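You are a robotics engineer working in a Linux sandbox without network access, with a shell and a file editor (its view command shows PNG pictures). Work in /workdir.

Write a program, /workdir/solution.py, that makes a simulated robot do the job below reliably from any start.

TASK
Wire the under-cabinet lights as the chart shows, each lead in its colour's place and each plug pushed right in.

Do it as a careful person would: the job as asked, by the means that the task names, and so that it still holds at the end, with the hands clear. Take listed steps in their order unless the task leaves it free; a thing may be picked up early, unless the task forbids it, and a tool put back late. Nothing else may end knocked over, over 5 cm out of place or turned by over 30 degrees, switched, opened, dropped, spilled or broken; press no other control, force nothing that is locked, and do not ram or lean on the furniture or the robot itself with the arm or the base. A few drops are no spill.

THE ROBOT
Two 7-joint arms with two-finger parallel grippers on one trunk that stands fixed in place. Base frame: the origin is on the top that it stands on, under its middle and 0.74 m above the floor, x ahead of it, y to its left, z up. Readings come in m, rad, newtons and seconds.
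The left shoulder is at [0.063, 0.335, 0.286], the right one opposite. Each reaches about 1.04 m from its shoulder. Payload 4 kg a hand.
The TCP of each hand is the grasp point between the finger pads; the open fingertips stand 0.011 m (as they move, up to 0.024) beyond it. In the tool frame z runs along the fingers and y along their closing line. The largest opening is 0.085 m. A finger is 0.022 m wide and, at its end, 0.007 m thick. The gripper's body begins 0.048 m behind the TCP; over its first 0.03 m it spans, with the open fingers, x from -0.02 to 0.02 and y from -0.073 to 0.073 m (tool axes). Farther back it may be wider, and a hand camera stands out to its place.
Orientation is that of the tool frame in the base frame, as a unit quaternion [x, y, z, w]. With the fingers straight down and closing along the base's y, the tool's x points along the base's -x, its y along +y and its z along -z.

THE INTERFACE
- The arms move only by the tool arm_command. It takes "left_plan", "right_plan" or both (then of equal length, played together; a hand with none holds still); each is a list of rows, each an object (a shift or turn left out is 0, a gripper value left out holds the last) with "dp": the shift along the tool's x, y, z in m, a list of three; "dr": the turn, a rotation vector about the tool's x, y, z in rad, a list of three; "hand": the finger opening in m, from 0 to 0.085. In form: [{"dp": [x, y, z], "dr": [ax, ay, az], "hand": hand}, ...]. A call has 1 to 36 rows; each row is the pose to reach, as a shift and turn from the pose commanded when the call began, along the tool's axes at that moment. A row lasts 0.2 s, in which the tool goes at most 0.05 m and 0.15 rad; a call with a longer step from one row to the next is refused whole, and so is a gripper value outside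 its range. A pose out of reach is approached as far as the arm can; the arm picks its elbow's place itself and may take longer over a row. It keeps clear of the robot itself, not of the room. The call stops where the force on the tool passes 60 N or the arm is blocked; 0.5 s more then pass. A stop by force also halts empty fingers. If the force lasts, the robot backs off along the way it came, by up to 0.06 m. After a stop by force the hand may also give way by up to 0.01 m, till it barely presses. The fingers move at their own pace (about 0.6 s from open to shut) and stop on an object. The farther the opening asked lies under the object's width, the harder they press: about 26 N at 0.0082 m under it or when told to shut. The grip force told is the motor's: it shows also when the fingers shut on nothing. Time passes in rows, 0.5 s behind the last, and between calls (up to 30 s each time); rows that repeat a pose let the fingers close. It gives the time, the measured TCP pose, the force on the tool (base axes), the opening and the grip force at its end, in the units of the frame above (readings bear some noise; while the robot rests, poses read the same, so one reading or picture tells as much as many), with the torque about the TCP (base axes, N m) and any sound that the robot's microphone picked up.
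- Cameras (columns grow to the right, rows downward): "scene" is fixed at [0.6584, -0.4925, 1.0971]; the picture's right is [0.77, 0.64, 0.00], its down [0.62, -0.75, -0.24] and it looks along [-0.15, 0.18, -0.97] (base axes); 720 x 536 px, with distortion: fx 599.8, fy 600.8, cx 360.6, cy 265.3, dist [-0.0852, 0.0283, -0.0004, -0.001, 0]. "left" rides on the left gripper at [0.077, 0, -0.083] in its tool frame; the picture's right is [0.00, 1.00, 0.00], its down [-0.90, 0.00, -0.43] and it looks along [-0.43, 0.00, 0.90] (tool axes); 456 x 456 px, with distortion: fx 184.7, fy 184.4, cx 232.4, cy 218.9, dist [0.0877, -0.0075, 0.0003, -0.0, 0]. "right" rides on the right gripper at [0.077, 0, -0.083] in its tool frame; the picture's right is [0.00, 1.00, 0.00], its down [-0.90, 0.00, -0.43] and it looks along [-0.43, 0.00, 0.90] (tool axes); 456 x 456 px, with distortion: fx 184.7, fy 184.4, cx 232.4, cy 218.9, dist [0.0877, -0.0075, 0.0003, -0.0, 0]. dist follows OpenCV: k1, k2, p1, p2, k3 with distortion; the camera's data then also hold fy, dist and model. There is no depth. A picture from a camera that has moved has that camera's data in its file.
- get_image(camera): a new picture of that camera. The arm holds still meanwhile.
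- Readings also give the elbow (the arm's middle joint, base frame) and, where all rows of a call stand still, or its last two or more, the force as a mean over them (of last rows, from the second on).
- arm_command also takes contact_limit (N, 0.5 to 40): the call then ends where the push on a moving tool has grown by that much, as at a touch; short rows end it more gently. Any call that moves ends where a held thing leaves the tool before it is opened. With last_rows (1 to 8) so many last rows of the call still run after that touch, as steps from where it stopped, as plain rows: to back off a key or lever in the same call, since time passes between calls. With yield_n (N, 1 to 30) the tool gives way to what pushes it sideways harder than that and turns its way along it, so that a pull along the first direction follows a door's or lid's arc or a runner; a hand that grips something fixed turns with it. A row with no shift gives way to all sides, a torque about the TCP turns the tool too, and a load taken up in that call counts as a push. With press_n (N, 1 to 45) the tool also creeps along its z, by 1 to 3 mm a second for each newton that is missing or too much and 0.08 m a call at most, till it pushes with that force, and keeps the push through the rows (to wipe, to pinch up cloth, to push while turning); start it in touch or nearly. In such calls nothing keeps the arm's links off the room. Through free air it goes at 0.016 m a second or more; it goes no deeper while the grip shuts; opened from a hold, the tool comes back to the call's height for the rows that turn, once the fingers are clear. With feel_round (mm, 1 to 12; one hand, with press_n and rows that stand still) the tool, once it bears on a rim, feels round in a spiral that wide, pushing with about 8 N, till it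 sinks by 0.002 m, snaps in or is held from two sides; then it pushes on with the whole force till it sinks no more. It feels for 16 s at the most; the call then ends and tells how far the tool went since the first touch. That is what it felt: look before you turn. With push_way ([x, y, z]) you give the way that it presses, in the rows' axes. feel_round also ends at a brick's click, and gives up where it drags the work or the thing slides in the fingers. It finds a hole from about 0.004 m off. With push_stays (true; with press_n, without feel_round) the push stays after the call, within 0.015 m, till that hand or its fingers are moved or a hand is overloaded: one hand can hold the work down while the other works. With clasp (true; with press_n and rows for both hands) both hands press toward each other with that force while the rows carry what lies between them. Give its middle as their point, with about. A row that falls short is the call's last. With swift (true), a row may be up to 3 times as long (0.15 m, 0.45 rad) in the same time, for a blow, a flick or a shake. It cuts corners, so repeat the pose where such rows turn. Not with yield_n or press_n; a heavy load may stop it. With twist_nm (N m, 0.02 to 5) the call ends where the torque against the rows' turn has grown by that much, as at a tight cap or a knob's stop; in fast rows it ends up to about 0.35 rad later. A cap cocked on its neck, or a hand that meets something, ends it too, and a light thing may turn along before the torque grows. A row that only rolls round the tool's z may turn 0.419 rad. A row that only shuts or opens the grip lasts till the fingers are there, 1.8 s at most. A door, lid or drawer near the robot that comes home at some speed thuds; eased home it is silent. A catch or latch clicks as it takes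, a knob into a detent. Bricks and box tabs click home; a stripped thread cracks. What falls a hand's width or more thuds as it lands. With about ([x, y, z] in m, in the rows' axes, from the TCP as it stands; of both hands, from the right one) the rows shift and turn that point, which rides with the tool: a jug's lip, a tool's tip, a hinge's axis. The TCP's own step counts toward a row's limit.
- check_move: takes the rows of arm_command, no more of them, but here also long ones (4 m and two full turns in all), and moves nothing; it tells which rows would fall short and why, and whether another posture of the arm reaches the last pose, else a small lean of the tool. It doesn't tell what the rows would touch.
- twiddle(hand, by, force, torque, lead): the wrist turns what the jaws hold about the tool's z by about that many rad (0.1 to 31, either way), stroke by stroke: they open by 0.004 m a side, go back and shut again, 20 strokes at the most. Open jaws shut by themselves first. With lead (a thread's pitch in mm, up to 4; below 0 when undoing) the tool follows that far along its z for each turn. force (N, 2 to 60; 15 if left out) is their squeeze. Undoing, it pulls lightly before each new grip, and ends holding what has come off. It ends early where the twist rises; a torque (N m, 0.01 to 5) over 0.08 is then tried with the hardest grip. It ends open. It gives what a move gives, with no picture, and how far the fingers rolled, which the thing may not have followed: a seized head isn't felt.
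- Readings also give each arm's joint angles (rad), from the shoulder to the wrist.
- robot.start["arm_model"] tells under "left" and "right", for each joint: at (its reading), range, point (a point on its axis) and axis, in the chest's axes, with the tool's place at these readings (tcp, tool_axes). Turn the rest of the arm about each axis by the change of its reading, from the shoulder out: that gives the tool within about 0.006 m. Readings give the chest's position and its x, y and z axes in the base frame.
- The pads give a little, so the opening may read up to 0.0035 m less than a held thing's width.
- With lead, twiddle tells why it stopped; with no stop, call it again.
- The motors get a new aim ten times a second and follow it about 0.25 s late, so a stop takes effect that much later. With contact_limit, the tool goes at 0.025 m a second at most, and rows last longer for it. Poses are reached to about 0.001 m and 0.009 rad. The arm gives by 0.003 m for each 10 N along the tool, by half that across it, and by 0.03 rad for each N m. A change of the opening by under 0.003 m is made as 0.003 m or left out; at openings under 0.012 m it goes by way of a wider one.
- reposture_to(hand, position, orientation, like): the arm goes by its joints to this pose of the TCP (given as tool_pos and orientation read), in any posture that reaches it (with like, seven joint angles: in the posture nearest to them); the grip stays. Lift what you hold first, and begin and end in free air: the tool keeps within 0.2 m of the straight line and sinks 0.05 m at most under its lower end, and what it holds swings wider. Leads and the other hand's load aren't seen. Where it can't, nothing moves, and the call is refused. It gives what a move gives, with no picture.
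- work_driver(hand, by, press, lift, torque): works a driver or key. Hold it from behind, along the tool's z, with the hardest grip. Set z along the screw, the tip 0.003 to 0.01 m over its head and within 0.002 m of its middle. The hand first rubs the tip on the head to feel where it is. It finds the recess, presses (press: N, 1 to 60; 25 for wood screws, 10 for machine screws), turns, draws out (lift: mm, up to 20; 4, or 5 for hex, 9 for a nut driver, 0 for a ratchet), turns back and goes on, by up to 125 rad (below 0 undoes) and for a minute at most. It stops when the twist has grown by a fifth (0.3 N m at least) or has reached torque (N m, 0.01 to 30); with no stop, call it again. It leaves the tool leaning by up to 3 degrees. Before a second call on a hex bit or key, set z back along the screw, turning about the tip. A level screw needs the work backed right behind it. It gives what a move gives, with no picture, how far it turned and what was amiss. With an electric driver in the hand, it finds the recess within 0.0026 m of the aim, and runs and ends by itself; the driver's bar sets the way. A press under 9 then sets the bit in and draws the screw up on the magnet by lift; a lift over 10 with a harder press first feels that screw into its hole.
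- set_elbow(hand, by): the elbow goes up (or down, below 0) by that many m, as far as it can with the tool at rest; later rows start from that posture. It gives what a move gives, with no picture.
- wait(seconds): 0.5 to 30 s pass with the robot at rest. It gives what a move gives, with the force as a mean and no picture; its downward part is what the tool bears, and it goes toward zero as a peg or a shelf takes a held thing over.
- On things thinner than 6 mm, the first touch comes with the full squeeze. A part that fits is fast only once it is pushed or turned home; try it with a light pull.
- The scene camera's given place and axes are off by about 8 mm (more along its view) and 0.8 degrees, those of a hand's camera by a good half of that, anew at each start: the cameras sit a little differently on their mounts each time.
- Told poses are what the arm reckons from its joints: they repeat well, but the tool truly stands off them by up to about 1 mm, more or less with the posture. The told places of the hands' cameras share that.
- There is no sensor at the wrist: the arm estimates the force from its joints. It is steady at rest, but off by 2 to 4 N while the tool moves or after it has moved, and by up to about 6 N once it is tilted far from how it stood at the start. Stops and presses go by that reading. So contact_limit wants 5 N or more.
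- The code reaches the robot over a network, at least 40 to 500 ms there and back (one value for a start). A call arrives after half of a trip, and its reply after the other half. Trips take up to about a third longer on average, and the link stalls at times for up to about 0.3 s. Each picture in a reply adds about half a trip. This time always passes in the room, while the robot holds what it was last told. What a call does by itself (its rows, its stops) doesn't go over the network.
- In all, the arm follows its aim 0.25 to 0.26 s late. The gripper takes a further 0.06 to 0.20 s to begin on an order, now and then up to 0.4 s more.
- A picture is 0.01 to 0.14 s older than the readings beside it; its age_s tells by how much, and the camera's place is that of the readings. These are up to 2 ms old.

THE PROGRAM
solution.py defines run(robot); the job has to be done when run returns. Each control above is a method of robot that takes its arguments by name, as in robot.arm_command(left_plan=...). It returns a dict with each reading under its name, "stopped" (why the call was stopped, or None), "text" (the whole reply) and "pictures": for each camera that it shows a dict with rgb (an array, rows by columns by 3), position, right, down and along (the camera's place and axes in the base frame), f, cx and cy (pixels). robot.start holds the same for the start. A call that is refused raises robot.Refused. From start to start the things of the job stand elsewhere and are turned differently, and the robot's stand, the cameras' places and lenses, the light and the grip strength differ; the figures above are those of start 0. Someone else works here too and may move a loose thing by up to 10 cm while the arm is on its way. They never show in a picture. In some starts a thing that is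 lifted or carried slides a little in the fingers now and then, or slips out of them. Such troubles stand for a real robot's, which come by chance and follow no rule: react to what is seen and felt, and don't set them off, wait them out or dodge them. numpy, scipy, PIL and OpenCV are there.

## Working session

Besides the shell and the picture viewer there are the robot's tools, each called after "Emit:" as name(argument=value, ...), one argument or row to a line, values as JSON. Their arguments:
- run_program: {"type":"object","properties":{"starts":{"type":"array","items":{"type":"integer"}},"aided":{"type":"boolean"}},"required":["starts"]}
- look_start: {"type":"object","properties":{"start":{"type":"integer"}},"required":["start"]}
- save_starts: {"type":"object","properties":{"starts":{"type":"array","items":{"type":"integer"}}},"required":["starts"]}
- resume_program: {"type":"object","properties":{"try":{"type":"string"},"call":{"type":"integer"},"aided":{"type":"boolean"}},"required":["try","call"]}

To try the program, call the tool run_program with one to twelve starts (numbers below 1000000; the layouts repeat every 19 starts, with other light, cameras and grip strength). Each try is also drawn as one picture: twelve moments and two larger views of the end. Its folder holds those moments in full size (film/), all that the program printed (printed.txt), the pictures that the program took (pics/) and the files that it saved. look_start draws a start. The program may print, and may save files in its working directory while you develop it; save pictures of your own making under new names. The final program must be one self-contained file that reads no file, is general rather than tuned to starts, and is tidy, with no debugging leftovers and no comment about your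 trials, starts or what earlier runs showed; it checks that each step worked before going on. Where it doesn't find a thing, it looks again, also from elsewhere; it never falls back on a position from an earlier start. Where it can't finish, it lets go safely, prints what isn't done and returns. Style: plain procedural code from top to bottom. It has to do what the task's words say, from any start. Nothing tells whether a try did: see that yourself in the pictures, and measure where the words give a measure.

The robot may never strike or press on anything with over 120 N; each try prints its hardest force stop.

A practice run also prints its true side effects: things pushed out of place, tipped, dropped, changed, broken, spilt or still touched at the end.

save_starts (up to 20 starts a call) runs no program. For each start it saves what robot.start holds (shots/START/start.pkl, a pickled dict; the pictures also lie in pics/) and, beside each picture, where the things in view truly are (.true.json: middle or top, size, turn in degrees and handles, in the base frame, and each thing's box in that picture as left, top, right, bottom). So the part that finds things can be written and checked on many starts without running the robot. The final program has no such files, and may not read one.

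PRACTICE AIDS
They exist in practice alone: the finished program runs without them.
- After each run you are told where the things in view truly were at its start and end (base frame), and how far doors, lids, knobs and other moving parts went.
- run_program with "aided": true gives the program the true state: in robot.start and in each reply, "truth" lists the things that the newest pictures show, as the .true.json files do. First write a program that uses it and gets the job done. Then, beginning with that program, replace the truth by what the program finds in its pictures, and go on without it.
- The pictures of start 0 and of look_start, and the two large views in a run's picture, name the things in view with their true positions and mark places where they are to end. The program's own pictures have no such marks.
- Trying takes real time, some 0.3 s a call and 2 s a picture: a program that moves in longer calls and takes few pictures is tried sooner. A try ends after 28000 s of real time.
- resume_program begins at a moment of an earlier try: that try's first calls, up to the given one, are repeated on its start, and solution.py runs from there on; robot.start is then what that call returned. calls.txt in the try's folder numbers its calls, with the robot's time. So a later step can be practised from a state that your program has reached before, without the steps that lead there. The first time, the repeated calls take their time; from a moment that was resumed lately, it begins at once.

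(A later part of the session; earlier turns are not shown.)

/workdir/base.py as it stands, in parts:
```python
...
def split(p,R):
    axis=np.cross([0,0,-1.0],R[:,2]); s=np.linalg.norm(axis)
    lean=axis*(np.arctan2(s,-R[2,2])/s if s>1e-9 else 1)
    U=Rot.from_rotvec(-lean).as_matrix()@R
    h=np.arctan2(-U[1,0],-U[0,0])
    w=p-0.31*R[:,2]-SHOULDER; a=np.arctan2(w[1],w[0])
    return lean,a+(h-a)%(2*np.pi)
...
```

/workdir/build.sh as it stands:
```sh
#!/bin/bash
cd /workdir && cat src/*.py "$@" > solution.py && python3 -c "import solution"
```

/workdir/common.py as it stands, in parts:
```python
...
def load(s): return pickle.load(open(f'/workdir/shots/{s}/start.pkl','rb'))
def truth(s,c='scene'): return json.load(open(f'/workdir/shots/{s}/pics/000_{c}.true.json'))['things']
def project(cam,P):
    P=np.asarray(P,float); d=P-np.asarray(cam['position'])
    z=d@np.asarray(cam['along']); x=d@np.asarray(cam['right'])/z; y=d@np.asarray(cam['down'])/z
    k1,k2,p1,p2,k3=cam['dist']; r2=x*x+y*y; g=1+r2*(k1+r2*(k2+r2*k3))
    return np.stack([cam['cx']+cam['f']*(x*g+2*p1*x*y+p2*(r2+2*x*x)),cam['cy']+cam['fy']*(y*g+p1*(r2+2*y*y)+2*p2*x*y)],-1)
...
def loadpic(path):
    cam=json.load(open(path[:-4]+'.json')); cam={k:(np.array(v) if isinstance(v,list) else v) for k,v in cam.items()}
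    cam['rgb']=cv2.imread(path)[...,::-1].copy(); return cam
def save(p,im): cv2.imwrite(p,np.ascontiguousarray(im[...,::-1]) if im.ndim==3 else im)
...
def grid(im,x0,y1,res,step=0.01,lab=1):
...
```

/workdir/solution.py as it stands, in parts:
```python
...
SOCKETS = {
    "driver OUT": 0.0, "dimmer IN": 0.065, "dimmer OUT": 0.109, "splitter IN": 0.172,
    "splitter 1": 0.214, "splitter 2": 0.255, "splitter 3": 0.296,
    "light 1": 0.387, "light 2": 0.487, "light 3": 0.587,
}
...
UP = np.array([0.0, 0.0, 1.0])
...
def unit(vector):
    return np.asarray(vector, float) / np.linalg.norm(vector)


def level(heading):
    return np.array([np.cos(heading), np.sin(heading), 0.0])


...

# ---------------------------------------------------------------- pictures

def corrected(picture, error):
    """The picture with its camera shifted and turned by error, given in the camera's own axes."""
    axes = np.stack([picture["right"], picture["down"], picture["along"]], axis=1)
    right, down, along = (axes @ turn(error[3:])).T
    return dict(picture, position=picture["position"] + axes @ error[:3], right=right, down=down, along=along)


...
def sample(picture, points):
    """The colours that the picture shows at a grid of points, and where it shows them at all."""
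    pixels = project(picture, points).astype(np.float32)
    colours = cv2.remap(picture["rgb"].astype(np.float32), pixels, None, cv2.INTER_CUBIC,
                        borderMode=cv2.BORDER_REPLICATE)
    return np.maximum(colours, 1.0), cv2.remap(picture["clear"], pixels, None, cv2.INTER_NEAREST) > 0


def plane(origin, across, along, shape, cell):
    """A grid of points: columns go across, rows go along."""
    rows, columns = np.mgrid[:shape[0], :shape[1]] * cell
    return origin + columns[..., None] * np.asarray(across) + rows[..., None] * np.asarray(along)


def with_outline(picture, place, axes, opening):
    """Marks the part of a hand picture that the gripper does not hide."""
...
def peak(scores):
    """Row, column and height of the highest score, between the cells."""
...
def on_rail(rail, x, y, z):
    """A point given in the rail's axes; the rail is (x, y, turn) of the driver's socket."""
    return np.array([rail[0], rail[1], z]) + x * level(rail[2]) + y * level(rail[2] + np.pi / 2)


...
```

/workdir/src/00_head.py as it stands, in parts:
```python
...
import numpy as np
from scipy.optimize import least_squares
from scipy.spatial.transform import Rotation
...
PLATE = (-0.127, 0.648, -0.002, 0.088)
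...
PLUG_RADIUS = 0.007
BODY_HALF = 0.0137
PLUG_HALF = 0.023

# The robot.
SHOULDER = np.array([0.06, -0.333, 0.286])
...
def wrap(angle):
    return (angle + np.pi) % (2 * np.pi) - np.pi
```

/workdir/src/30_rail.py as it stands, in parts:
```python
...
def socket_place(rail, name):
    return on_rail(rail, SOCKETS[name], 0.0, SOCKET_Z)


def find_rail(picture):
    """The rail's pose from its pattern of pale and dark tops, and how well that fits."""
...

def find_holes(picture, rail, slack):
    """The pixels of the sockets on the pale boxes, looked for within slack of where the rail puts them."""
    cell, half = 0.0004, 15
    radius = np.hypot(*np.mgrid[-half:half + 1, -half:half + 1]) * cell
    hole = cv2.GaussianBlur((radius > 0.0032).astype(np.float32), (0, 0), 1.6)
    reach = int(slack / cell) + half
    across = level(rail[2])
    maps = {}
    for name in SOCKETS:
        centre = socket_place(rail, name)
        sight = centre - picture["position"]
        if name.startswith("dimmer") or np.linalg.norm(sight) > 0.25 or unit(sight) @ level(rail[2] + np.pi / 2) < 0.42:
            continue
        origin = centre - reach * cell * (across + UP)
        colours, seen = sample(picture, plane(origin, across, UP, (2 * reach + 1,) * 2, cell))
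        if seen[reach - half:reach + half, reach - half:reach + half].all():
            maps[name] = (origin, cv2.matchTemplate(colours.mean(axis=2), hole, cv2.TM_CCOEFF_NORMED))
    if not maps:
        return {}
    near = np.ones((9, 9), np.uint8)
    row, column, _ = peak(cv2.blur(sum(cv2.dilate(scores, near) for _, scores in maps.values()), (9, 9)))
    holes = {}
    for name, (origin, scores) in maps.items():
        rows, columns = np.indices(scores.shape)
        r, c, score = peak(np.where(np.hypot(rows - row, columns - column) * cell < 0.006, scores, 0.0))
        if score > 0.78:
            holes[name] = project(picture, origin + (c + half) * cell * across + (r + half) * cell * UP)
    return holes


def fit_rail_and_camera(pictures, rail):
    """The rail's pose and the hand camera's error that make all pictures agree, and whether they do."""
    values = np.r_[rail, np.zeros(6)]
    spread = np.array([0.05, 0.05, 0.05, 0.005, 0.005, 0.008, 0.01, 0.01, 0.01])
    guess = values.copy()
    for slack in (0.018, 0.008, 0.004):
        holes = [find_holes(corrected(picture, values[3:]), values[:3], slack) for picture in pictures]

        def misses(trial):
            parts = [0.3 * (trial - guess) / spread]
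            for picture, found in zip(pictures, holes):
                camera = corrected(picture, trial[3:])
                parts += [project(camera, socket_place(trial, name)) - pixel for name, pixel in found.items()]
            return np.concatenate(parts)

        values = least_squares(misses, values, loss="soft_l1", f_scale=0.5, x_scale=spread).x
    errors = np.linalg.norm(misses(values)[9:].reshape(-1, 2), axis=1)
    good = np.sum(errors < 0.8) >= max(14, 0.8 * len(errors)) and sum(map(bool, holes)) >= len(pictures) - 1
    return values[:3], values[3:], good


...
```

View /workdir/v/a.png

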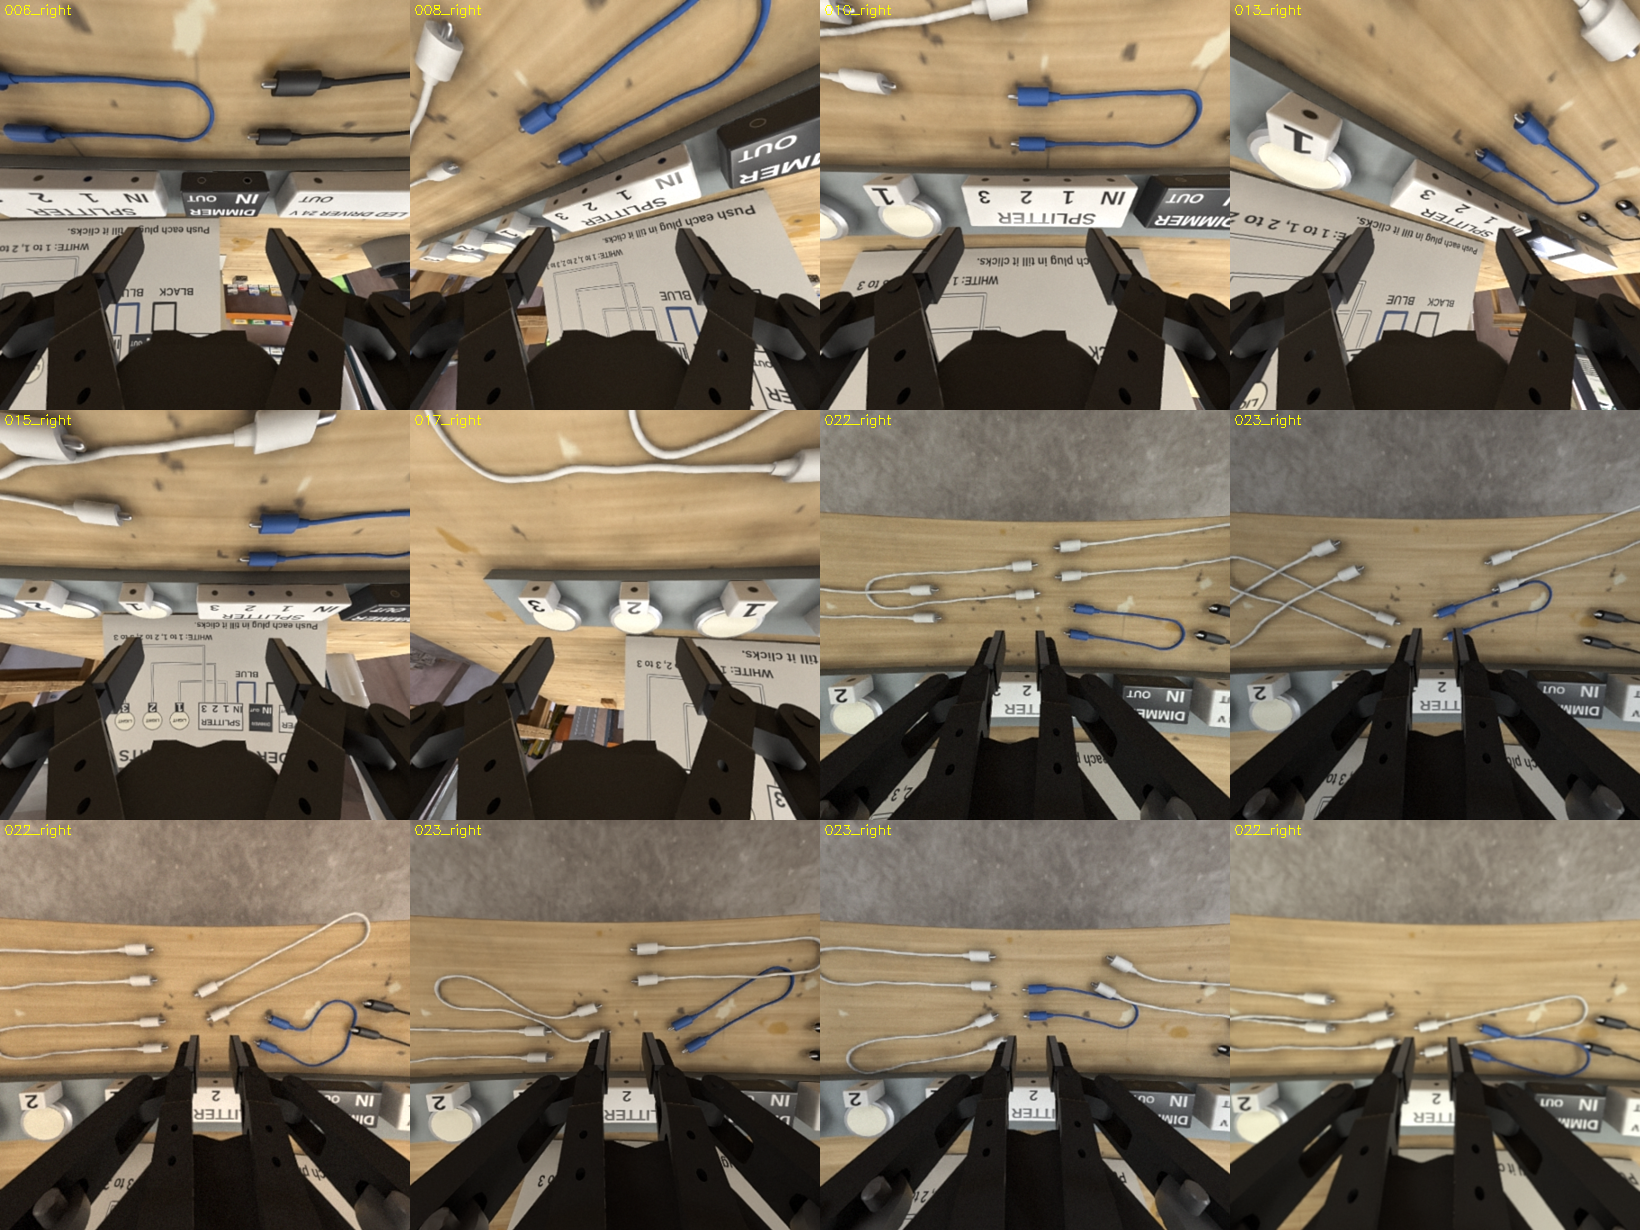

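```bash
cd /workdir && python3 - <<'EOF'
s=open('src/30_rail.py').read()
a=s.index('def find_holes'); b=s.index('def fit_rail_and_camera')
s=s[:a]+'''def find_holes(picture, rail, slack):
    """The pixels of the sockets on the pale boxes, looked for within slack of where the rail puts them."""
    cell, half = 0.0005, 12
    radius = np.hypot(*np.mgrid[-half:half + 1, -half:half + 1]) * cell
    hole = cv2.GaussianBlur((radius > 0.0032).astype(np.float32), (0, 0), 1.3)
    across, inward = level(rail[2]), level(rail[2] + np.pi / 2)
    sights = {name: socket_place(rail, name) - picture["position"] for name in SOCKETS if "dimmer" not in name}
    names = [name for name, sight in sights.items() if np.linalg.norm(sight) < 0.25 and unit(sight) @ inward > 0.42]
    reach = int(slack / cell) + half
    best = (0.0, {})
    for depth in np.linspace(-slack, slack, 2 * int(slack / 0.005) + 1):
        maps = {}
        for name in names:
            origin = socket_place(rail, name) + depth * inward - reach * cell * (across + UP)
            colours, seen = sample(picture, plane(origin, across, UP, (2 * reach + 1,) * 2, cell))
            scores = cv2.matchTemplate(colours.mean(axis=2), hole, cv2.TM_CCOEFF_NORMED)
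            whole = cv2.erode(seen.astype(np.uint8), np.ones_like(hole, np.uint8))[half:-half, half:-half]
            maps[name] = (origin, scores * whole)
        if not maps:
            break
        votes = sum(cv2.dilate(np.maximum(scores - 0.7, 0), np.ones((7, 7))) for _, scores in maps.values())
        row, column, vote = peak(cv2.blur(votes, (5, 5)))
        if vote > best[0]:
            best = (vote, {})
            for name, (origin, scores) in maps.items():
                rows, columns = np.indices(scores.shape)
                r, c, score = peak(np.where(np.hypot(rows - row, columns - column) * cell < 0.004, scores, 0.0))
                if score > 0.78:
                    best[1][name] = project(picture, origin + (c + half) * cell * across + (r + half) * cell * UP)
    return best[1]


'''+s[b:].replace('(0.018, 0.008, 0.004)','(0.035, 0.012, 0.004)')
open('src/30_rail.py','w').write(s)
EOF
./build.sh; cat >> common.py <<'EOF'
import glob,re
def handpic(path,err,opening=0.024):
    import solution as S
    p=loadpic(path)
    M=np.stack([p['right'],p['down'],p['along']],1)
    T=np.array([[0,1,0],[-0.903,0,-0.43],[-0.43,0,0.903]]).T
    axes=M@T.T; place=p['position']-axes@S.CAMERA_IN_TOOL
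    q=S.with_outline(S.corrected(p,np.array(err)),place,axes,opening); q['tool']=(place,axes); return q
def scenepic(path):
    p=loadpic(path); p['clear']=np.ones(p['rgb'].shape[:2],np.uint8); return p
EOF
cat > t_cal.py <<'EOF'
from common import *
import solution as S, time
cal={}
for d in sorted(glob.glob('runs/007*')):
    f=sorted(glob.glob(d+'/pics/*right.png'))
    rail,_=S.find_rail(scenepic(sorted(glob.glob(d+'/pics/*scene.png'))[1]))
    P=[handpic(x,np.zeros(6),0.085) for x in f[1:7]]
    for off in [(0,0,0),(0.015,0.015,0),(-0.015,-0.015,0.02)]:
        t=time.time()
        r,e,g=S.fit_rail_and_camera(P,rail+off)
        print(d,r.round(4),(e*1e3).round(1),g,[len(S.find_holes(S.corrected(p,e),r,0.004)) for p in P],round(time.time()-t,1))
        if off[0]==0: cal[d]=(r,e)
pickle.dump(cal,open('cal7.pkl','wb'))
EOF
python3 t_cal.py
```

```text
runs/007_start1 [ 0.278  -0.2355 -0.0003] [  1.7  -1.    2.  -14.8   2.1  -6.5] True [2, 3, 0, 2, 5, 2] 2.4
runs/007_start1 [ 0.278  -0.2355 -0.0003] [  1.7  -1.    2.  -14.8   2.2  -6.5] True [2, 3, 0, 2, 5, 2] 2.4
runs/007_start1 [ 0.278  -0.2355 -0.0003] [  1.7  -1.    2.  -14.8   2.2  -6.5] True [2, 3, 0, 2, 5, 2] 2.6
runs/007_start14 [ 0.3266 -0.2362  0.0009] [ 4.2  1.6  3.   1.9 18.4 -5.1] True [3, 3, 0, 3, 5, 2] 2.5
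runs/007_start14 [ 0.3266 -0.2362  0.0009] [ 4.2  1.6  3.   1.9 18.4 -5.1] True [3, 3, 0, 3, 5, 2] 2.4
runs/007_start14 [ 0.3266 -0.2362  0.0009] [ 4.2  1.6  3.   2.  18.4 -5.1] True [3, 3, 0, 3, 5, 2] 2.4
runs/007_start17 [ 0.3284 -0.1848 -0.0007] [ 0.4  2.7  2.3 -5.8 -7.1  3.8] True [3, 3, 0, 3, 5, 3] 2.9
runs/007_start17 [ 0.3284 -0.1848 -0.0007] [ 0.4  2.7  2.3 -5.8 -7.2  3.8] True [3, 3, 0, 3, 5, 3] 2.4
runs/007_start17 [ 0.3284 -0.1848 -0.0006] [ 0.4  2.7  2.3 -5.8 -7.1  3.8] True [3, 3, 0, 3, 5, 3] 2.2
runs/007_start2 [ 0.2781 -0.1872  0.0025] [ 5.7 -3.5 -4.5 -3.7  5.5 -6.3] True [2, 2, 0, 2, 5, 3] 2.2
runs/007_start2 [ 0.2781 -0.1872  0.0025] [ 5.7 -3.5 -4.5 -3.7  5.5 -6.3] True [2, 2, 0, 2, 5, 3] 2.7
runs/007_start2 [ 0.2781 -0.1872  0.0025] [ 5.7 -3.5 -4.5 -3.7  5.6 -6.3] True [2, 2, 0, 2, 5, 3] 2.8
runs/007_start5 [ 0.2776 -0.2347 -0.001 ] [ 2.2 -1.4 -5.7 -4.4 -0.5  1.5] True [3, 3, 0, 3, 5, 3] 2.7
runs/007_start5 [ 0.2777 -0.2347 -0.001 ] [ 2.2 -1.3 -5.7 -3.9 -0.4  1.6] True [3, 3, 0, 3, 5, 3] 2.8
runs/007_start5 [ 0.2777 -0.2347 -0.001 ] [ 2.2 -1.3 -5.7 -3.8 -0.4  1.6] True [3, 3, 0, 3, 5, 3] 2.8
runs/007_start6 [ 2.800e-01 -1.848e-01 -2.000e-04] [-5.   1.5 -4.  -0.4  4.6 -0.1] True [2, 3, 0, 2, 5, 3] 2.7
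runs/007_start6 [ 2.800e-01 -1.848e-01 -2.000e-04] [-5.   1.5 -4.  -0.4  4.6 -0.1] True [2, 3, 0, 2, 5, 3] 2.7
runs/007_start6 [ 2.800e-01 -1.848e-01 -2.000e-04] [-5.   1.5 -4.  -0.4  4.6 -0.1] True [2, 3, 0, 2, 5, 3] 2.8
runs/007_start8 [ 0.2769 -0.185  -0.001 ] [-4.9  4.6  1.6 -1.5  0.4  4.8] True [3, 3, 0, 3, 5, 3] 2.6
runs/007_start8 [ 0.2769 -0.185  -0.001 ] [-4.9  4.6  1.6 -1.5  0.4  4.8] True [3, 3, 0, 3, 5, 3] 2.8
runs/007_start8 [ 0.2769 -0.185  -0.001 ] [-4.9  4.6  1.6 -1.5  0.4  4.8] True [3, 3, 0, 3, 5, 3] 3.1
runs/007_start9 [ 0.3272 -0.2364  0.0006] [-1.3 -0.5 -9.2 -6.6 -0.9 -5.2] True [3, 3, 0, 3, 4, 3] 2.7
runs/007_start9 [ 0.3272 -0.2364  0.0006] [-1.3 -0.5 -9.2 -6.6 -0.9 -5.2] True [3, 3, 0, 3, 4, 3] 2.4
runs/007_start9 [ 0.3272 -0.2364  0.0006] [-1.4 -0.5 -9.2 -6.6 -0.9 -5.2] True [3, 3, 0, 3, 4, 3] 2.5
```

```bash
cd /workdir && cat > t_mos.py <<'EOF'
from common import *
import solution as S
cal=pickle.load(open('cal7.pkl','rb'))
out=[]
for d in ['runs/007_start1','runs/007_start9','runs/007_start14','runs/007_start6']:
    r,e=cal[d]
    P=[handpic(x,e) for x in sorted(glob.glob(d+'/pics/*right.png'))[7:10]]
    G=S.plane(S.on_rail(r,-0.17,-0.27,0.005),[1,0,0],[0,1,0],(280,880),0.001)
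    C=[S.sample(p,G) for p in P]
    dist=np.stack([np.linalg.norm(G-p['position'],axis=2)+10*~c[1] for p,c in zip(P,C)])
    k=dist.argmin(0); M=np.take_along_axis(np.stack([c[0] for c in C]),k[None,...,None],0)[0]
    sc=S.sample(scenepic(sorted(glob.glob(d+'/pics/*scene.png'))[1]),G)[0]
    out.append(np.hstack([M[::-1],sc[::-1]]))
save('v/a.png',np.vstack(out).clip(0,255).astype(np.uint8))
EOF
python3 t_mos.py
```

```text
(no output)
```

View /workdir/v/a.png

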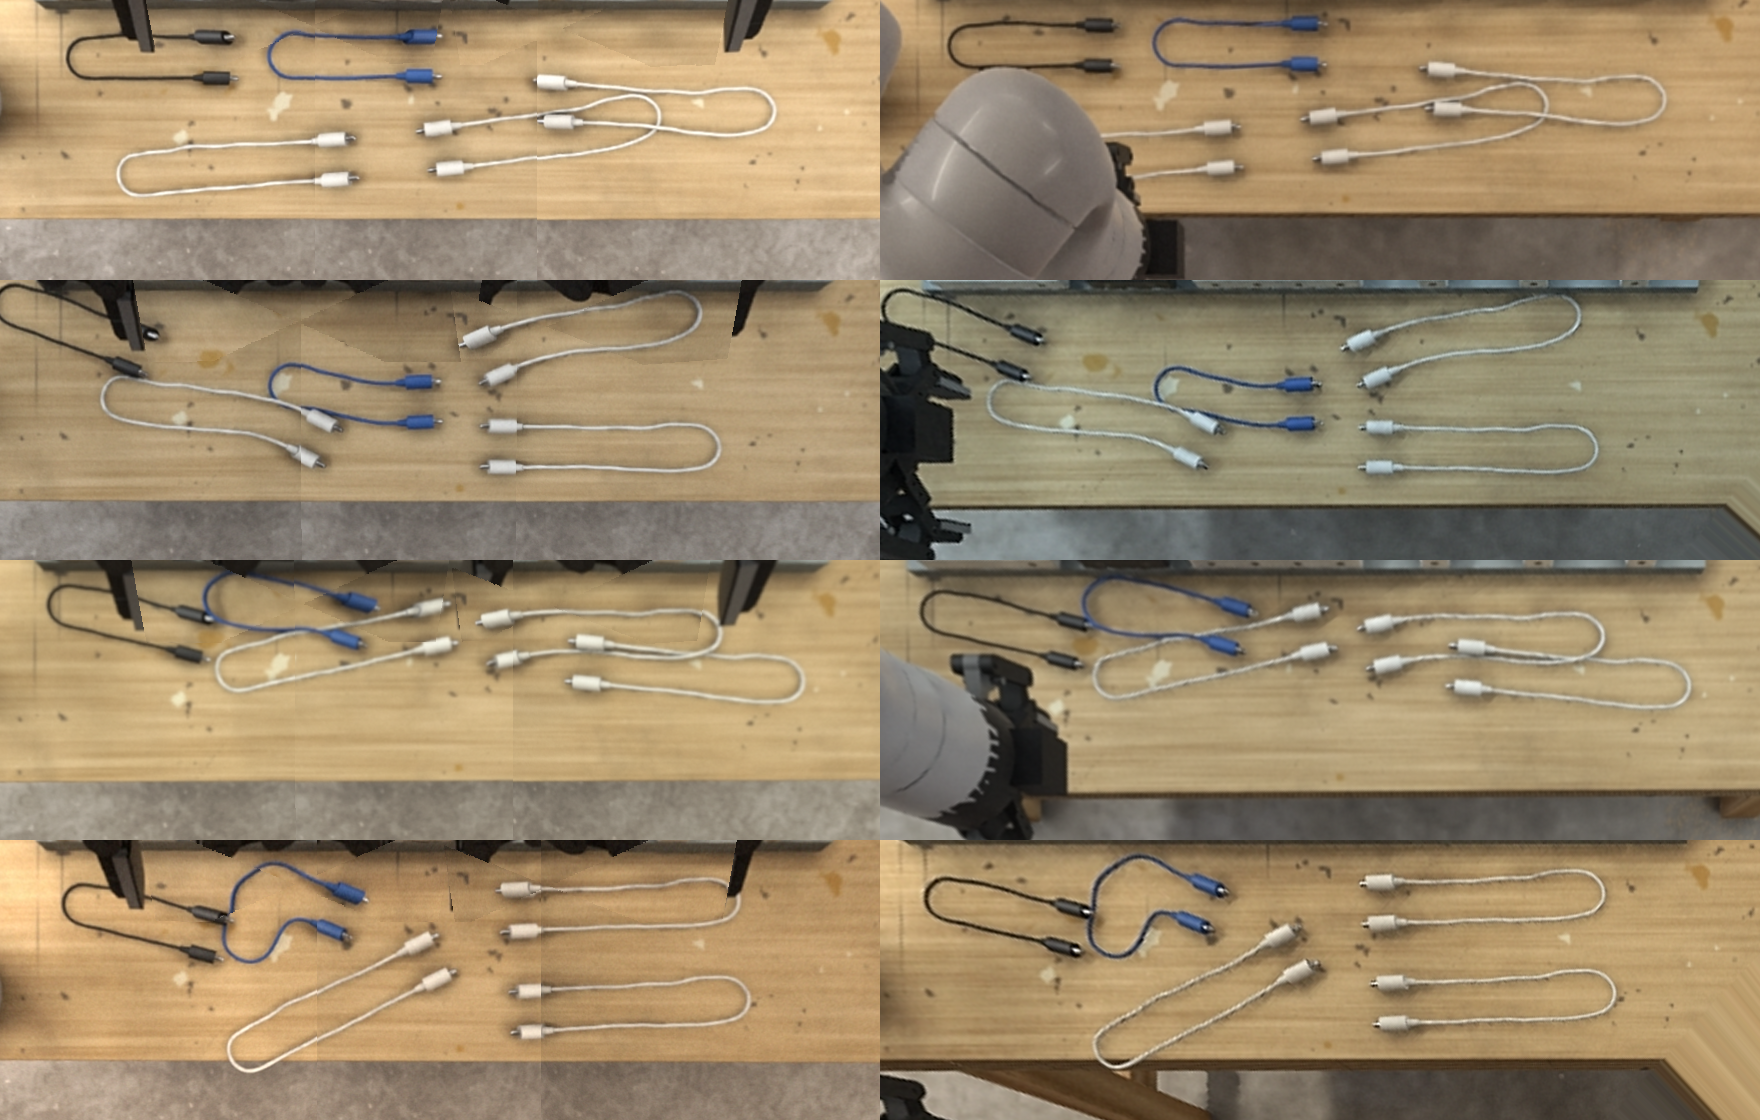

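```bash
cd /workdir && cat > src/40_leads.py <<'EOF'
# ---------------------------------------------------------------- finding plugs and following cables

CELL = 0.001
LEAD_PLANE = 0.006
WAYS = 48
STRIDE = 0.004


def colour_maps(colours, seen):
    """How white, blue and black each cell is (0 to 1), against the bench round it."""
    if not seen.any():
        return {colour: np.zeros(seen.shape, np.float32) for colour in CABLE_LENGTH}
    filled = np.where(seen[..., None], colours, np.median(colours[seen], axis=0))
    bench = cv2.medianBlur(np.clip(filled, 1, 255).astype(np.uint8), 61).astype(np.float32)
    red, _, blue = np.moveaxis(cv2.GaussianBlur(filled.astype(np.float32), (0, 0), 0.6) / bench, 2, 0)
    maps = {"white": np.clip((blue - 1.06) / 0.5, 0, 1) * np.clip((red - 0.62) / 0.2, 0, 1),
            "blue": np.clip((blue / red - 1.3) / 1.1, 0, 1) * np.clip((0.85 - red) / 0.15, 0, 1),
            "black": np.clip((0.8 - red) / 0.4, 0, 1) * np.clip((2.3 - blue / red) / 0.5, 0, 1)}
    return {colour: (values * seen).astype(np.float32) for colour, values in maps.items()}


def bench_view(pictures, rail, low, high):
    """A plan of the bench between two corners (base x, y), each part from the nearest picture."""
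    origin = np.array([low[0], low[1], LEAD_PLANE])
    shape = (int((high[1] - low[1]) / CELL), int((high[0] - low[0]) / CELL))
    points = plane(origin, [1, 0, 0], [0, 1, 0], shape, CELL)
    along, inward = ((points - on_rail(rail, 0, 0, 0)) @ level(rail[2] + angle) for angle in (0, np.pi / 2))
    bare = (inward < PLATE[2] - 0.002) | (along < PLATE[0] - 0.03) | (along > PLATE[1] + 0.03)
    bare &= np.hypot(points[..., 0] - SHOULDER[0], points[..., 1] - SHOULDER[1]) > 0.065
    view = {colour: np.zeros(shape, np.float32) for colour in CABLE_LENGTH}
    nearest = np.full(shape, np.inf)
    for picture in pictures:
        colours, seen = sample(picture, points)
        distance = np.where(seen & bare, np.linalg.norm(points - picture["position"], axis=2), np.inf)
        for colour, values in colour_maps(colours, seen & bare).items():
            view[colour] = np.where(distance < nearest, values, view[colour])
        nearest = np.minimum(nearest, distance)
    return dict(view, origin=origin[:2], seen=np.isfinite(nearest), pictures=pictures)


def read(view, values, points):
    """A map's values at points of the bench; 0 outside."""
    cells = ((np.asarray(points)[..., :2] - view["origin"]) / CELL).astype(np.float32)
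    flat = cv2.remap(values, cells.reshape(-1, cells.shape[-2], 2), None, cv2.INTER_LINEAR)
    return flat.reshape(cells.shape[:-1])


def half_width(along):
    """A plug's outline with the start of its cable; the bright pin is left out."""
    return np.interp(along, [-PLUG_HALF - 0.0005, -PLUG_HALF, -BODY_HALF - 0.001, -BODY_HALF - 0.0005,
                             BODY_HALF + 0.0005, BODY_HALF + 0.001],
                     [0.0018, 0.0028, 0.0036, PLUG_RADIUS, PLUG_RADIUS, -0.002])


def plug_shape(along, across):
    """The outline as a soft mask, and the patch over which it is compared."""
    shape = np.clip((half_width(along) - abs(across)) / 0.002 + 0.5, 0, 1)
    patch = (along > -0.031) & (along < 0.02) & (abs(across) < np.maximum(half_width(along) + 0.0035, 0.007))
    return shape, patch & ~((along > BODY_HALF + 0.001) & (abs(across) < 0.0028))


def likeness(covariance, variance, shape_variance):
    """The correlation with the outline, lessened where the contrast is weak."""
    return covariance / np.sqrt((variance + 0.012) * shape_variance)


def settle_plug(view, colour, centre, heading):
    """The nearby pose at which the plug's outline fits best."""
    across, along = np.mgrid[-0.012:0.0121:CELL, -0.032:0.0211:CELL]
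    shape, patch = plug_shape(along, across)
    along, across, shape = along[patch], across[patch], shape[patch] - shape[patch].mean()

    def misfit(values):
        ahead, aside = level(values[2] / 15)[:2], level(values[2] / 15 + np.pi / 2)[:2]
        found = read(view, view[colour], values[:2] * CELL + np.outer(along, ahead) + np.outer(across, aside))
        return -likeness(np.mean(found * shape), found.var(), shape.var())

    start = np.r_[np.asarray(centre[:2]) / CELL, heading * 15]
    fit = minimize(misfit, start, method="Nelder-Mead",
                   options={"initial_simplex": start + np.vstack([np.zeros(3), np.eye(3)]), "xatol": 0.05, "fatol": 1e-3})
    return {"colour": colour, "centre": fit.x[:2] * CELL, "heading": wrap(fit.x[2] / 15), "score": -fit.fun}


def find_plugs(view, colour, least=0.5):
    """All that looks like a loose plug of this colour, best first; one body may come up pointing both ways."""
    values = view[colour]
    y, x = np.mgrid[-0.033:0.0331:CELL, -0.033:0.0331:CELL]
    headings = np.arange(24) * np.pi / 12
    scores = []
    for heading in headings:
        shape, patch = plug_shape(x * np.cos(heading) + y * np.sin(heading), y * np.cos(heading) - x * np.sin(heading))
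        weight = (patch / patch.sum()).astype(np.float32)
        mean, square, covariance = (
            cv2.filter2D(source, -1, kernel.astype(np.float32), borderType=cv2.BORDER_CONSTANT)
            for source, kernel in ((values, weight), (values ** 2, weight), (values, weight * (shape - shape[patch].mean()))))
        scores.append(likeness(covariance, np.maximum(square - mean ** 2, 0), shape[patch].var()))
    scores = np.array(scores)
    tops = (scores > least - 0.05) & (scores == maximum_filter(scores, (7, 13, 13), mode=("wrap", "nearest", "nearest")))
    found = sorted(zip(scores[tops], *np.nonzero(tops)), reverse=True)[:40]
    fitted = [settle_plug(view, colour, view["origin"] + CELL * np.array([column, row]), headings[way])
              for _, way, row, column in found]
    plugs = []
    for plug in sorted(fitted, key=lambda plug: -plug["score"]):
        rivals = [other for other in plugs if same_body(plug, other)]
        reverse = len(rivals) == 1 and abs(wrap(plug["heading"] - rivals[0]["heading"])) > 2.6
        if plug["score"] > least and (not rivals or (reverse and plug["score"] > rivals[0]["score"] - 0.12)):
            plugs.append(plug)
    return plugs


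def same_body(plug, other):
    offset = other["centre"] - plug["centre"]
    ahead = level(plug["heading"])[:2]
    return abs(offset @ ahead) < 0.02 and abs(offset[0] * ahead[1] - offset[1] * ahead[0]) < 0.0105


def cable_costs(view, colour):
    """For each direction and cell, how little it looks as if a cable of this colour ran through (0 to 1)."""
    values = view[colour]
    y, x = np.mgrid[-7:8, -7:8]
    costs = []
    for heading in np.arange(WAYS // 2) * 2 * np.pi / WAYS:
        along, across = x * np.cos(heading) + y * np.sin(heading), y * np.cos(heading) - x * np.sin(heading)
        kernel = np.exp(-0.5 * (along / 3.0) ** 2 - 0.5 * (across / 0.7) ** 2).astype(np.float32)
        costs.append(cv2.filter2D(values, -1, kernel / kernel.sum()))
    costs = np.array(costs)
    strongest = np.maximum(maximum_filter(costs.max(axis=0), 5), 0.4)
    costs = 1 - costs / strongest
    covered = np.max([view[other] for other in CABLE_LENGTH if other != colour], axis=0)
    return np.minimum(costs, np.where(view["seen"], 1 - 0.5 * covered, 0.6)).astype(np.float32)


def follow_cable(view, costs, start, heading, ends, length):
    """For each end, (place, direction), the cheapest smooth way to it of about this length: (cost, points)."""
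    vectors = np.array([level(way * 2 * np.pi / WAYS)[:2] for way in range(WAYS)])
    aside, bend = (grid.ravel() for grid in np.mgrid[-3:4, -3:4])
    place = start + np.outer(aside * CELL, level(heading + np.pi / 2)[:2])
    way = (round(heading * WAYS / (2 * np.pi)) + bend) % WAYS
    cost = 0.05 * (aside ** 2 + bend ** 2)
    history = []
    best = [(np.inf, 0, 0)] * len(ends)
    bends = np.arange(-3, 4)
    for step in range(int((length + 0.05) / STRIDE)):
        parent = np.repeat(np.arange(len(cost)), len(bends))
        bend = np.tile(bends, len(cost))
        way = (way[parent] + bend) % WAYS
        place = place[parent] + STRIDE * vectors[way]
        column, row = np.rint((place - view["origin"]) / CELL).astype(int).T
        inside = (row >= 0) & (row < costs.shape[1]) & (column >= 0) & (column < costs.shape[2])
        cost = cost[parent] + 0.06 * bend ** 2 + np.where(
            inside, costs[way % (WAYS // 2), row * inside, column * inside], 0.6)
        order = np.argsort(cost)
        order = order[cost[order] < cost[order[0]] + 16]
        keys = ((row[order] + 500) // 2 * 2000 + (column[order] + 500) // 2) * WAYS + way[order]
        keep = order[np.sort(np.unique(keys, return_index=True)[1])][:8000]
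        place, way, cost = place[keep], way[keep], cost[keep]
        history.append((place, parent[keep]))
        wrong_length = (step + 1) * STRIDE - length
        if wrong_length < -0.05:
            continue
        for index, (end, direction) in enumerate(ends):
            total = (cost + np.sum((place - end) ** 2, axis=1) / 0.004 ** 2
                     + 8 * (1 - vectors[way] @ level(direction)[:2]) + (wrong_length / 0.01) ** 2)
            best[index] = min(best[index], (total.min(), step, total.argmin()))
    ways = []
    for total, step, index in best:
        points = []
        for place, parent in history[step::-1]:
            points.append(place[index])
            index = parent[index]
        ways.append((total, np.array(points[::-1])))
    return ways


def cable_end(plug):
    return plug["centre"] - PLUG_HALF * level(plug["heading"])[:2]


EOF
python3 - <<'EOF'
s=open('/workdir/src/00_head.py').read()
s=s.replace("from scipy.optimize import least_squares","from scipy.ndimage import maximum_filter\nfrom scipy.optimize import least_squares, minimize")
s=s.replace("PLUG_HALF = 0.023\n","PLUG_HALF = 0.023\nCABLE_LENGTH = {\"black\": 0.28, \"blue\": 0.28, \"white\": 0.42}\n")
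open('/workdir/src/00_head.py','w').write(s)
EOF
./build.sh; cat >> common.py <<'EOF'
def mosaic(view):
    import solution as S
    G=S.plane(np.r_[view['origin'],S.LEAD_PLANE],[1,0,0],[0,1,0],view['seen'].shape,0.001)
    P=view['pictures']; C=[S.sample(p,G) for p in P]
    dist=np.stack([np.linalg.norm(G-p['position'],axis=2)+10*~c[1] for p,c in zip(P,C)])
    k=dist.argmin(0); M=np.take_along_axis(np.stack([c[0] for c in C]),k[None,...,None],0)[0]
    M=M*150/np.median(M[...,1])
    return np.ascontiguousarray(M.clip(0,255).astype(np.uint8)[::-1])
def px(view,p,k=1): 
    c=(np.asarray(p)[:2]-view['origin'])/0.001
    return int(round((c[0]+.5)*k)),int(round((view['seen'].shape[0]-0.5-c[1])*k))
def mapimg(view): return np.ascontiguousarray((np.stack([view['black'],view['white'],view['blue']],-1)*255).astype(np.uint8)[::-1])
def drawplug(im,view,p,col=(255,0,255),k=1):
    import solution as S
    a=S.level(p['heading'])[:2]
    cv2.arrowedLine(im,px(view,p['centre']-0.023*a,k),px(view,p['centre']+0.023*a,k),col,1,cv2.LINE_AA,tipLength=0.2)
    cv2.putText(im,f"{p['score']*100:.0f}",px(view,p['centre']+[0,0.009*(1 if a[0]>0 else -2)],k),0,0.36,col,1)
EOF
cat > t_det.py <<'EOF'
from common import *
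import solution as S, time
cal=pickle.load(open('cal7.pkl','rb'))
out=[]
for d in sorted(cal):
    r,e=cal[d]; t=time.time()
    P=[handpic(x,e) for x in sorted(glob.glob(d+'/pics/*right.png'))[7:10]]
    v=S.bench_view(P,r,r[:2]+[-0.17,-0.25],r[:2]+[0.69,0.0])
    im=mosaic(v); m=mapimg(v)
    T=[t for t in truth(int(d.split('start')[1])) if 'plug' in t['name']]
    for c in S.CABLE_LENGTH:
        pl=S.find_plugs(v,c)
        for p in pl: drawplug(im,v,p)
        er=[min(np.linalg.norm(p['centre']-t['centre'][:2]) for t in T)*1e3 for p in pl]
        print(d,c,[(round(float(p['score']),2),round(float(x),1)) for p,x in zip(pl,er)])
    print(time.time()-t)
    out.append(np.hstack([im,m]))
save('v/a.png',np.vstack(out[:4])); save('v/b.png',np.vstack(out[4:]))
EOF
python3 t_det.py
```

```text
runs/007_start1 black [(0.93, 1.0), (0.78, 3.2), (0.69, 3.3), (0.66, 52.0), (0.62, 17.8), (0.59, 72.0), (0.56, 53.0), (0.55, 66.3), (0.55, 18.2), (0.53, 84.6), (0.53, 80.8), (0.53, 77.9)]
runs/007_start1 blue [(0.93, 1.3), (0.92, 1.9)]
runs/007_start1 white [(0.88, 3.9), (0.88, 2.2), (0.87, 2.6), (0.87, 1.6), (0.87, 2.8), (0.85, 2.9), (0.77, 3.0), (0.77, 2.6), (0.76, 3.2), (0.75, 2.4), (0.7, 65.4), (0.69, 65.1), (0.51, 85.0)]
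4.467062711715698
runs/007_start14 black [(0.93, 2.9), (0.8, 7.4), (0.76, 7.9), (0.76, 28.1), (0.72, 116.8), (0.65, 44.8), (0.61, 115.7), (0.57, 41.9), (0.56, 74.0), (0.55, 78.0), (0.54, 43.8), (0.54, 66.9), (0.53, 64.4), (0.52, 31.0), (0.52, 26.5)]
runs/007_start14 blue [(0.92, 2.4), (0.91, 3.4)]
runs/007_start14 white [(0.92, 6.2), (0.9, 2.8), (0.87, 3.2), (0.84, 1.1), (0.84, 4.9), (0.83, 4.1), (0.82, 1.6), (0.79, 2.2), (0.74, 1.1), (0.73, 2.7), (0.73, 7.9), (0.69, 8.2), (0.63, 24.2), (0.61, 76.2), (0.59, 27.6), (0.59, 77.1), (0.54, 82.1), (0.51, 63.6)]
4.264603853225708
runs/007_start17 black [(0.75, 1.4), (0.66, 104.4), (0.65, 3.2), (0.6, 11.3), (0.58, 108.0), (0.56, 10.3), (0.56, 169.2), (0.55, 73.6), (0.54, 36.2), (0.53, 27.8), (0.53, 76.5), (0.53, 33.5), (0.52, 48.5), (0.52, 48.6), (0.51, 165.2)]
runs/007_start17 blue [(0.92, 1.2), (0.84, 4.0), (0.76, 1.5)]
runs/007_start17 white [(0.91, 2.2), (0.91, 2.9), (0.9, 1.3), (0.9, 1.5), (0.87, 1.5), (0.82, 2.3), (0.81, 1.0), (0.79, 0.8), (0.62, 3.2), (0.61, 7.5), (0.57, 55.1), (0.56, 40.9), (0.53, 44.7)]
6.589523077011108
runs/007_start2 black [(0.93, 0.4), (0.74, 1.8), (0.72, 6.7), (0.57, 100.8), (0.56, 96.3), (0.55, 102.8), (0.55, 103.6), (0.54, 150.2), (0.51, 142.8), (0.51, 82.6)]
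runs/007_start2 blue [(0.93, 1.5), (0.91, 0.6), (0.8, 1.5)]
runs/007_start2 white [(0.92, 1.2), (0.9, 2.2), (0.9, 0.2), (0.89, 2.1), (0.88, 1.3), (0.88, 1.2), (0.82, 1.4), (0.81, 1.9), (0.8, 1.6), (0.8, 1.7), (0.79, 0.6), (0.77, 1.9), (0.59, 65.7), (0.59, 67.2)]
7.158146858215332
runs/007_start5 black [(0.92, 1.3), (0.79, 0.8), (0.73, 3.9), (0.72, 40.8), (0.69, 65.5), (0.64, 194.6), (0.63, 41.0), (0.59, 66.1), (0.58, 110.6), (0.56, 115.9), (0.56, 50.1), (0.56, 192.6), (0.53, 55.1)]
runs/007_start5 blue [(0.92, 1.1), (0.92, 1.8), (0.8, 1.2)]
runs/007_start5 white [(0.93, 2.0), (0.9, 3.8), (0.88, 2.4), (0.87, 2.1), (0.87, 2.7), (0.82, 1.5), (0.81, 2.8), (0.8, 3.1), (0.78, 1.5), (0.77, 2.9), (0.77, 3.1), (0.71, 3.4), (0.64, 57.6), (0.63, 57.1), (0.6, 18.7), (0.59, 19.4), (0.51, 164.3)]
5.492543935775757
runs/007_start6 black [(0.93, 2.3), (0.79, 3.2), (0.69, 1.2), (0.65, 202.8), (0.65, 71.4), (0.62, 82.3), (0.58, 197.5), (0.56, 47.6), (0.54, 115.8), (0.53, 56.3), (0.5, 15.2)]
runs/007_start6 blue [(0.94, 3.6), (0.91, 2.3)]
runs/007_start6 white [(0.9, 2.6), (0.9, 4.6), (0.89, 2.3), (0.88, 2.9), (0.85, 3.5), (0.83, 4.6), (0.81, 5.9), (0.81, 1.6), (0.8, 1.5), (0.79, 2.6), (0.74, 4.4), (0.73, 5.5), (0.63, 50.3), (0.63, 51.4), (0.52, 164.0), (0.51, 163.1)]
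6.93253231048584
runs/007_start8 black [(0.6, 9.7), (0.58, 65.5), (0.56, 80.9), (0.54, 27.7), (0.53, 10.3), (0.53, 157.7), (0.52, 81.7)]
runs/007_start8 blue [(0.93, 1.5), (0.93, 2.1)]
runs/007_start8 white [(0.91, 1.9), (0.9, 1.8), (0.89, 3.1), (0.89, 2.2), (0.79, 2.6), (0.79, 2.6), (0.77, 2.6), (0.77, 6.6), (0.71, 69.3), (0.7, 67.6), (0.67, 7.3), (0.63, 113.3), (0.61, 110.0), (0.54, 100.5)]
4.527933359146118
runs/007_start9 black [(0.86, 2.5), (0.79, 3.1), (0.69, 44.1), (0.66, 235.3), (0.64, 97.5), (0.62, 44.4), (0.61, 147.6), (0.61, 144.0), (0.59, 100.2), (0.58, 227.4), (0.57, 210.9), (0.56, 65.3), (0.54, 85.6), (0.53, 86.2), (0.52, 91.6)]
runs/007_start9 blue [(0.91, 1.2), (0.91, 1.8)]
runs/007_start9 white [(0.9, 4.5), (0.88, 0.9), (0.88, 3.6), (0.88, 0.7), (0.87, 0.8), (0.81, 3.6), (0.8, 4.2), (0.78, 1.6), (0.78, 1.8), (0.77, 1.0), (0.7, 4.7), (0.54, 55.8)]
7.244253873825073Traceback (most recent call last):
  File "/workdir/t_det.py", line 18, in <module>
    save('v/a.png',np.vstack(out[:4])); save('v/b.png',np.vstack(out[4:]))
                   ~~~~~~~~~^^^^^^^^^
    return _nx.concatenate(arrs, 0, dtype=dtype, casting=casting)
           ~~~~~~~~~~~~~~~^^^^^^^^^^^^^^^^^^^^^^^^^^^^^^^^^^^^^^^
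ValueError: all the input array dimensions except for the concatenation axis must match exactly, but along dimension 1, the array at index 0 has size 1720 and the array at index 2 has size 1718
```

View /workdir/v/a.png

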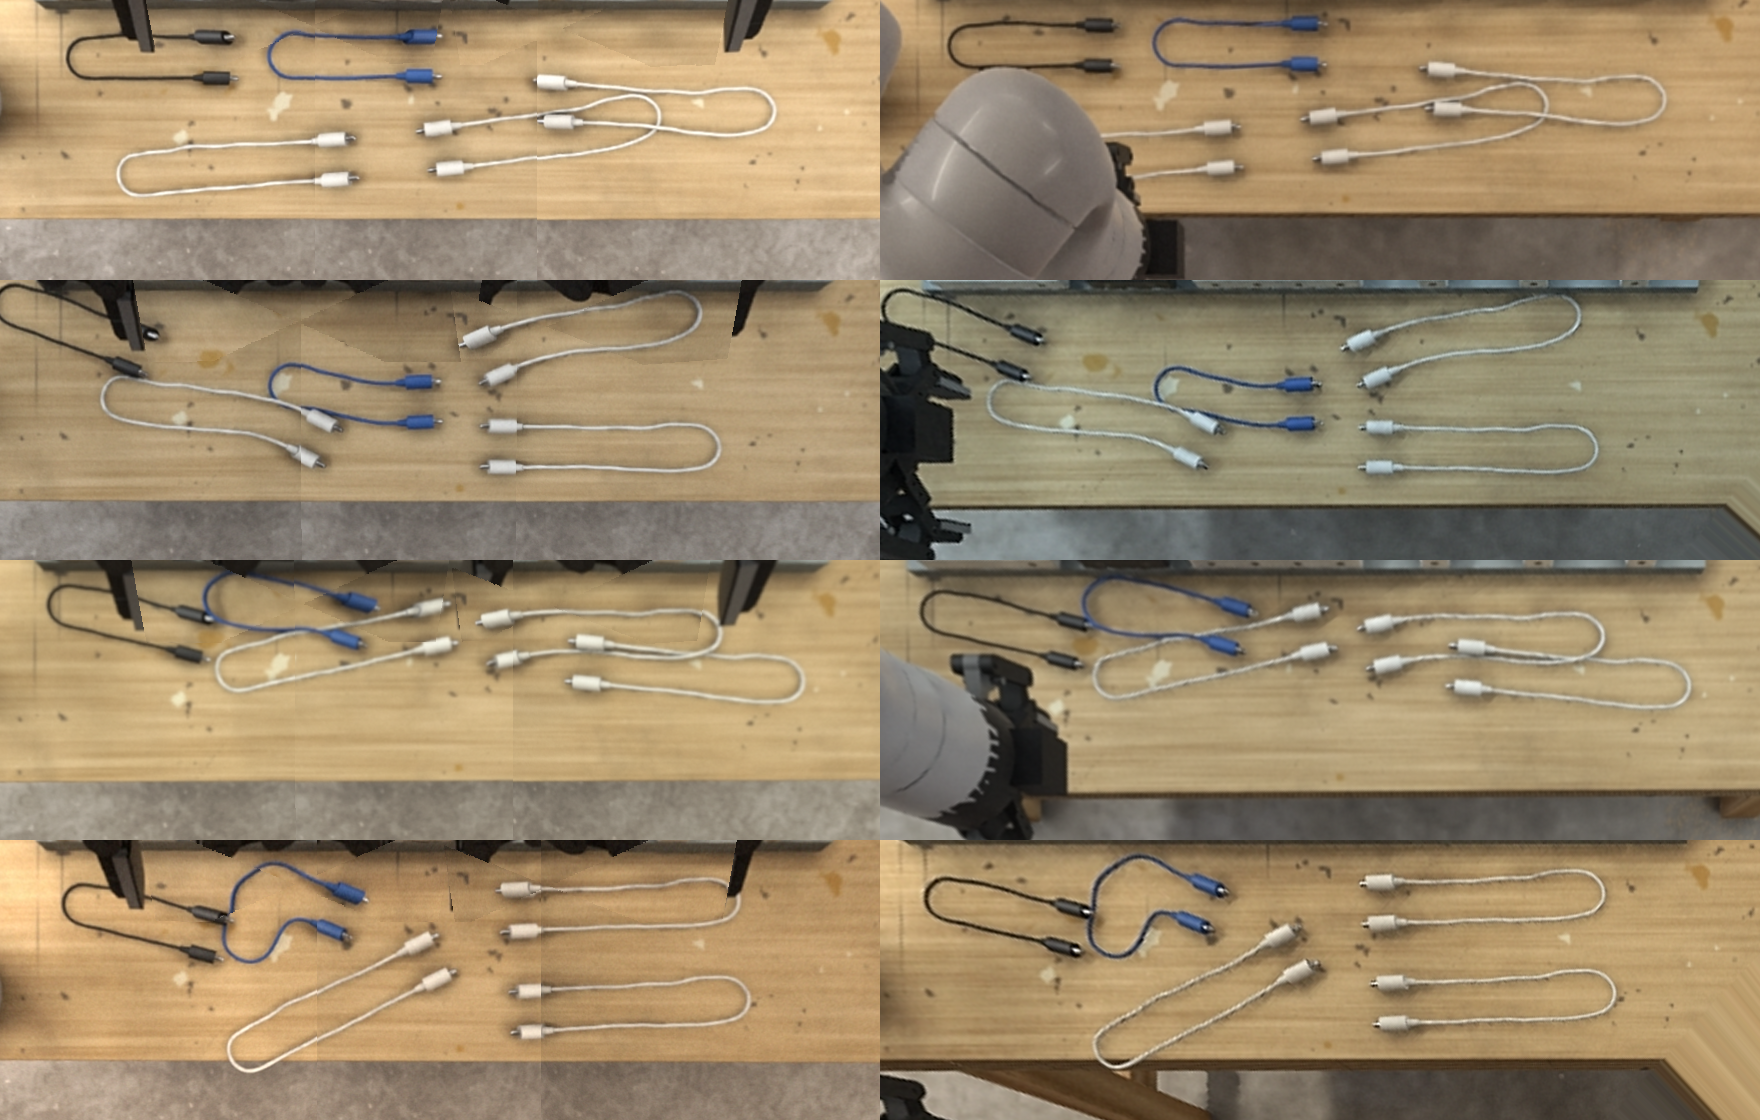

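```bash
cd /workdir && sed -i 's|shape = (int((high\[1\] - low\[1\]) / CELL), int((high\[0\] - low\[0\]) / CELL))|shape = (round((high[1] - low[1]) / CELL), round((high[0] - low[0]) / CELL))|' src/40_leads.py && ./build.sh && python3 t_det.py >/dev/null; python3 -c "
from common import *
cal=pickle.load(open('cal7.pkl','rb'))
o=[]
for d,k,w in [('runs/007_start1',8,0.024),('runs/007_start9',8,0.024),('runs/007_start1',1,0.085)]:
    p=handpic(sorted(glob.glob(d+'/pics/*right.png'))[k],cal[d][1],w)
    im=p['rgb'].copy(); c,_=cv2.findContours(1-p['clear'],0,1); cv2.drawContours(im,c,-1,(255,0,0),1); o.append(im)
im=cv2.imread('v/a.png')[...,::-1]
o=np.hstack(o); o=np.pad(o,((0,0),(0,im.shape[1]-o.shape[1]),(0,0)))
save('v/a.png',np.vstack([o,im[:750]]))"
```

```text
(no output)
```

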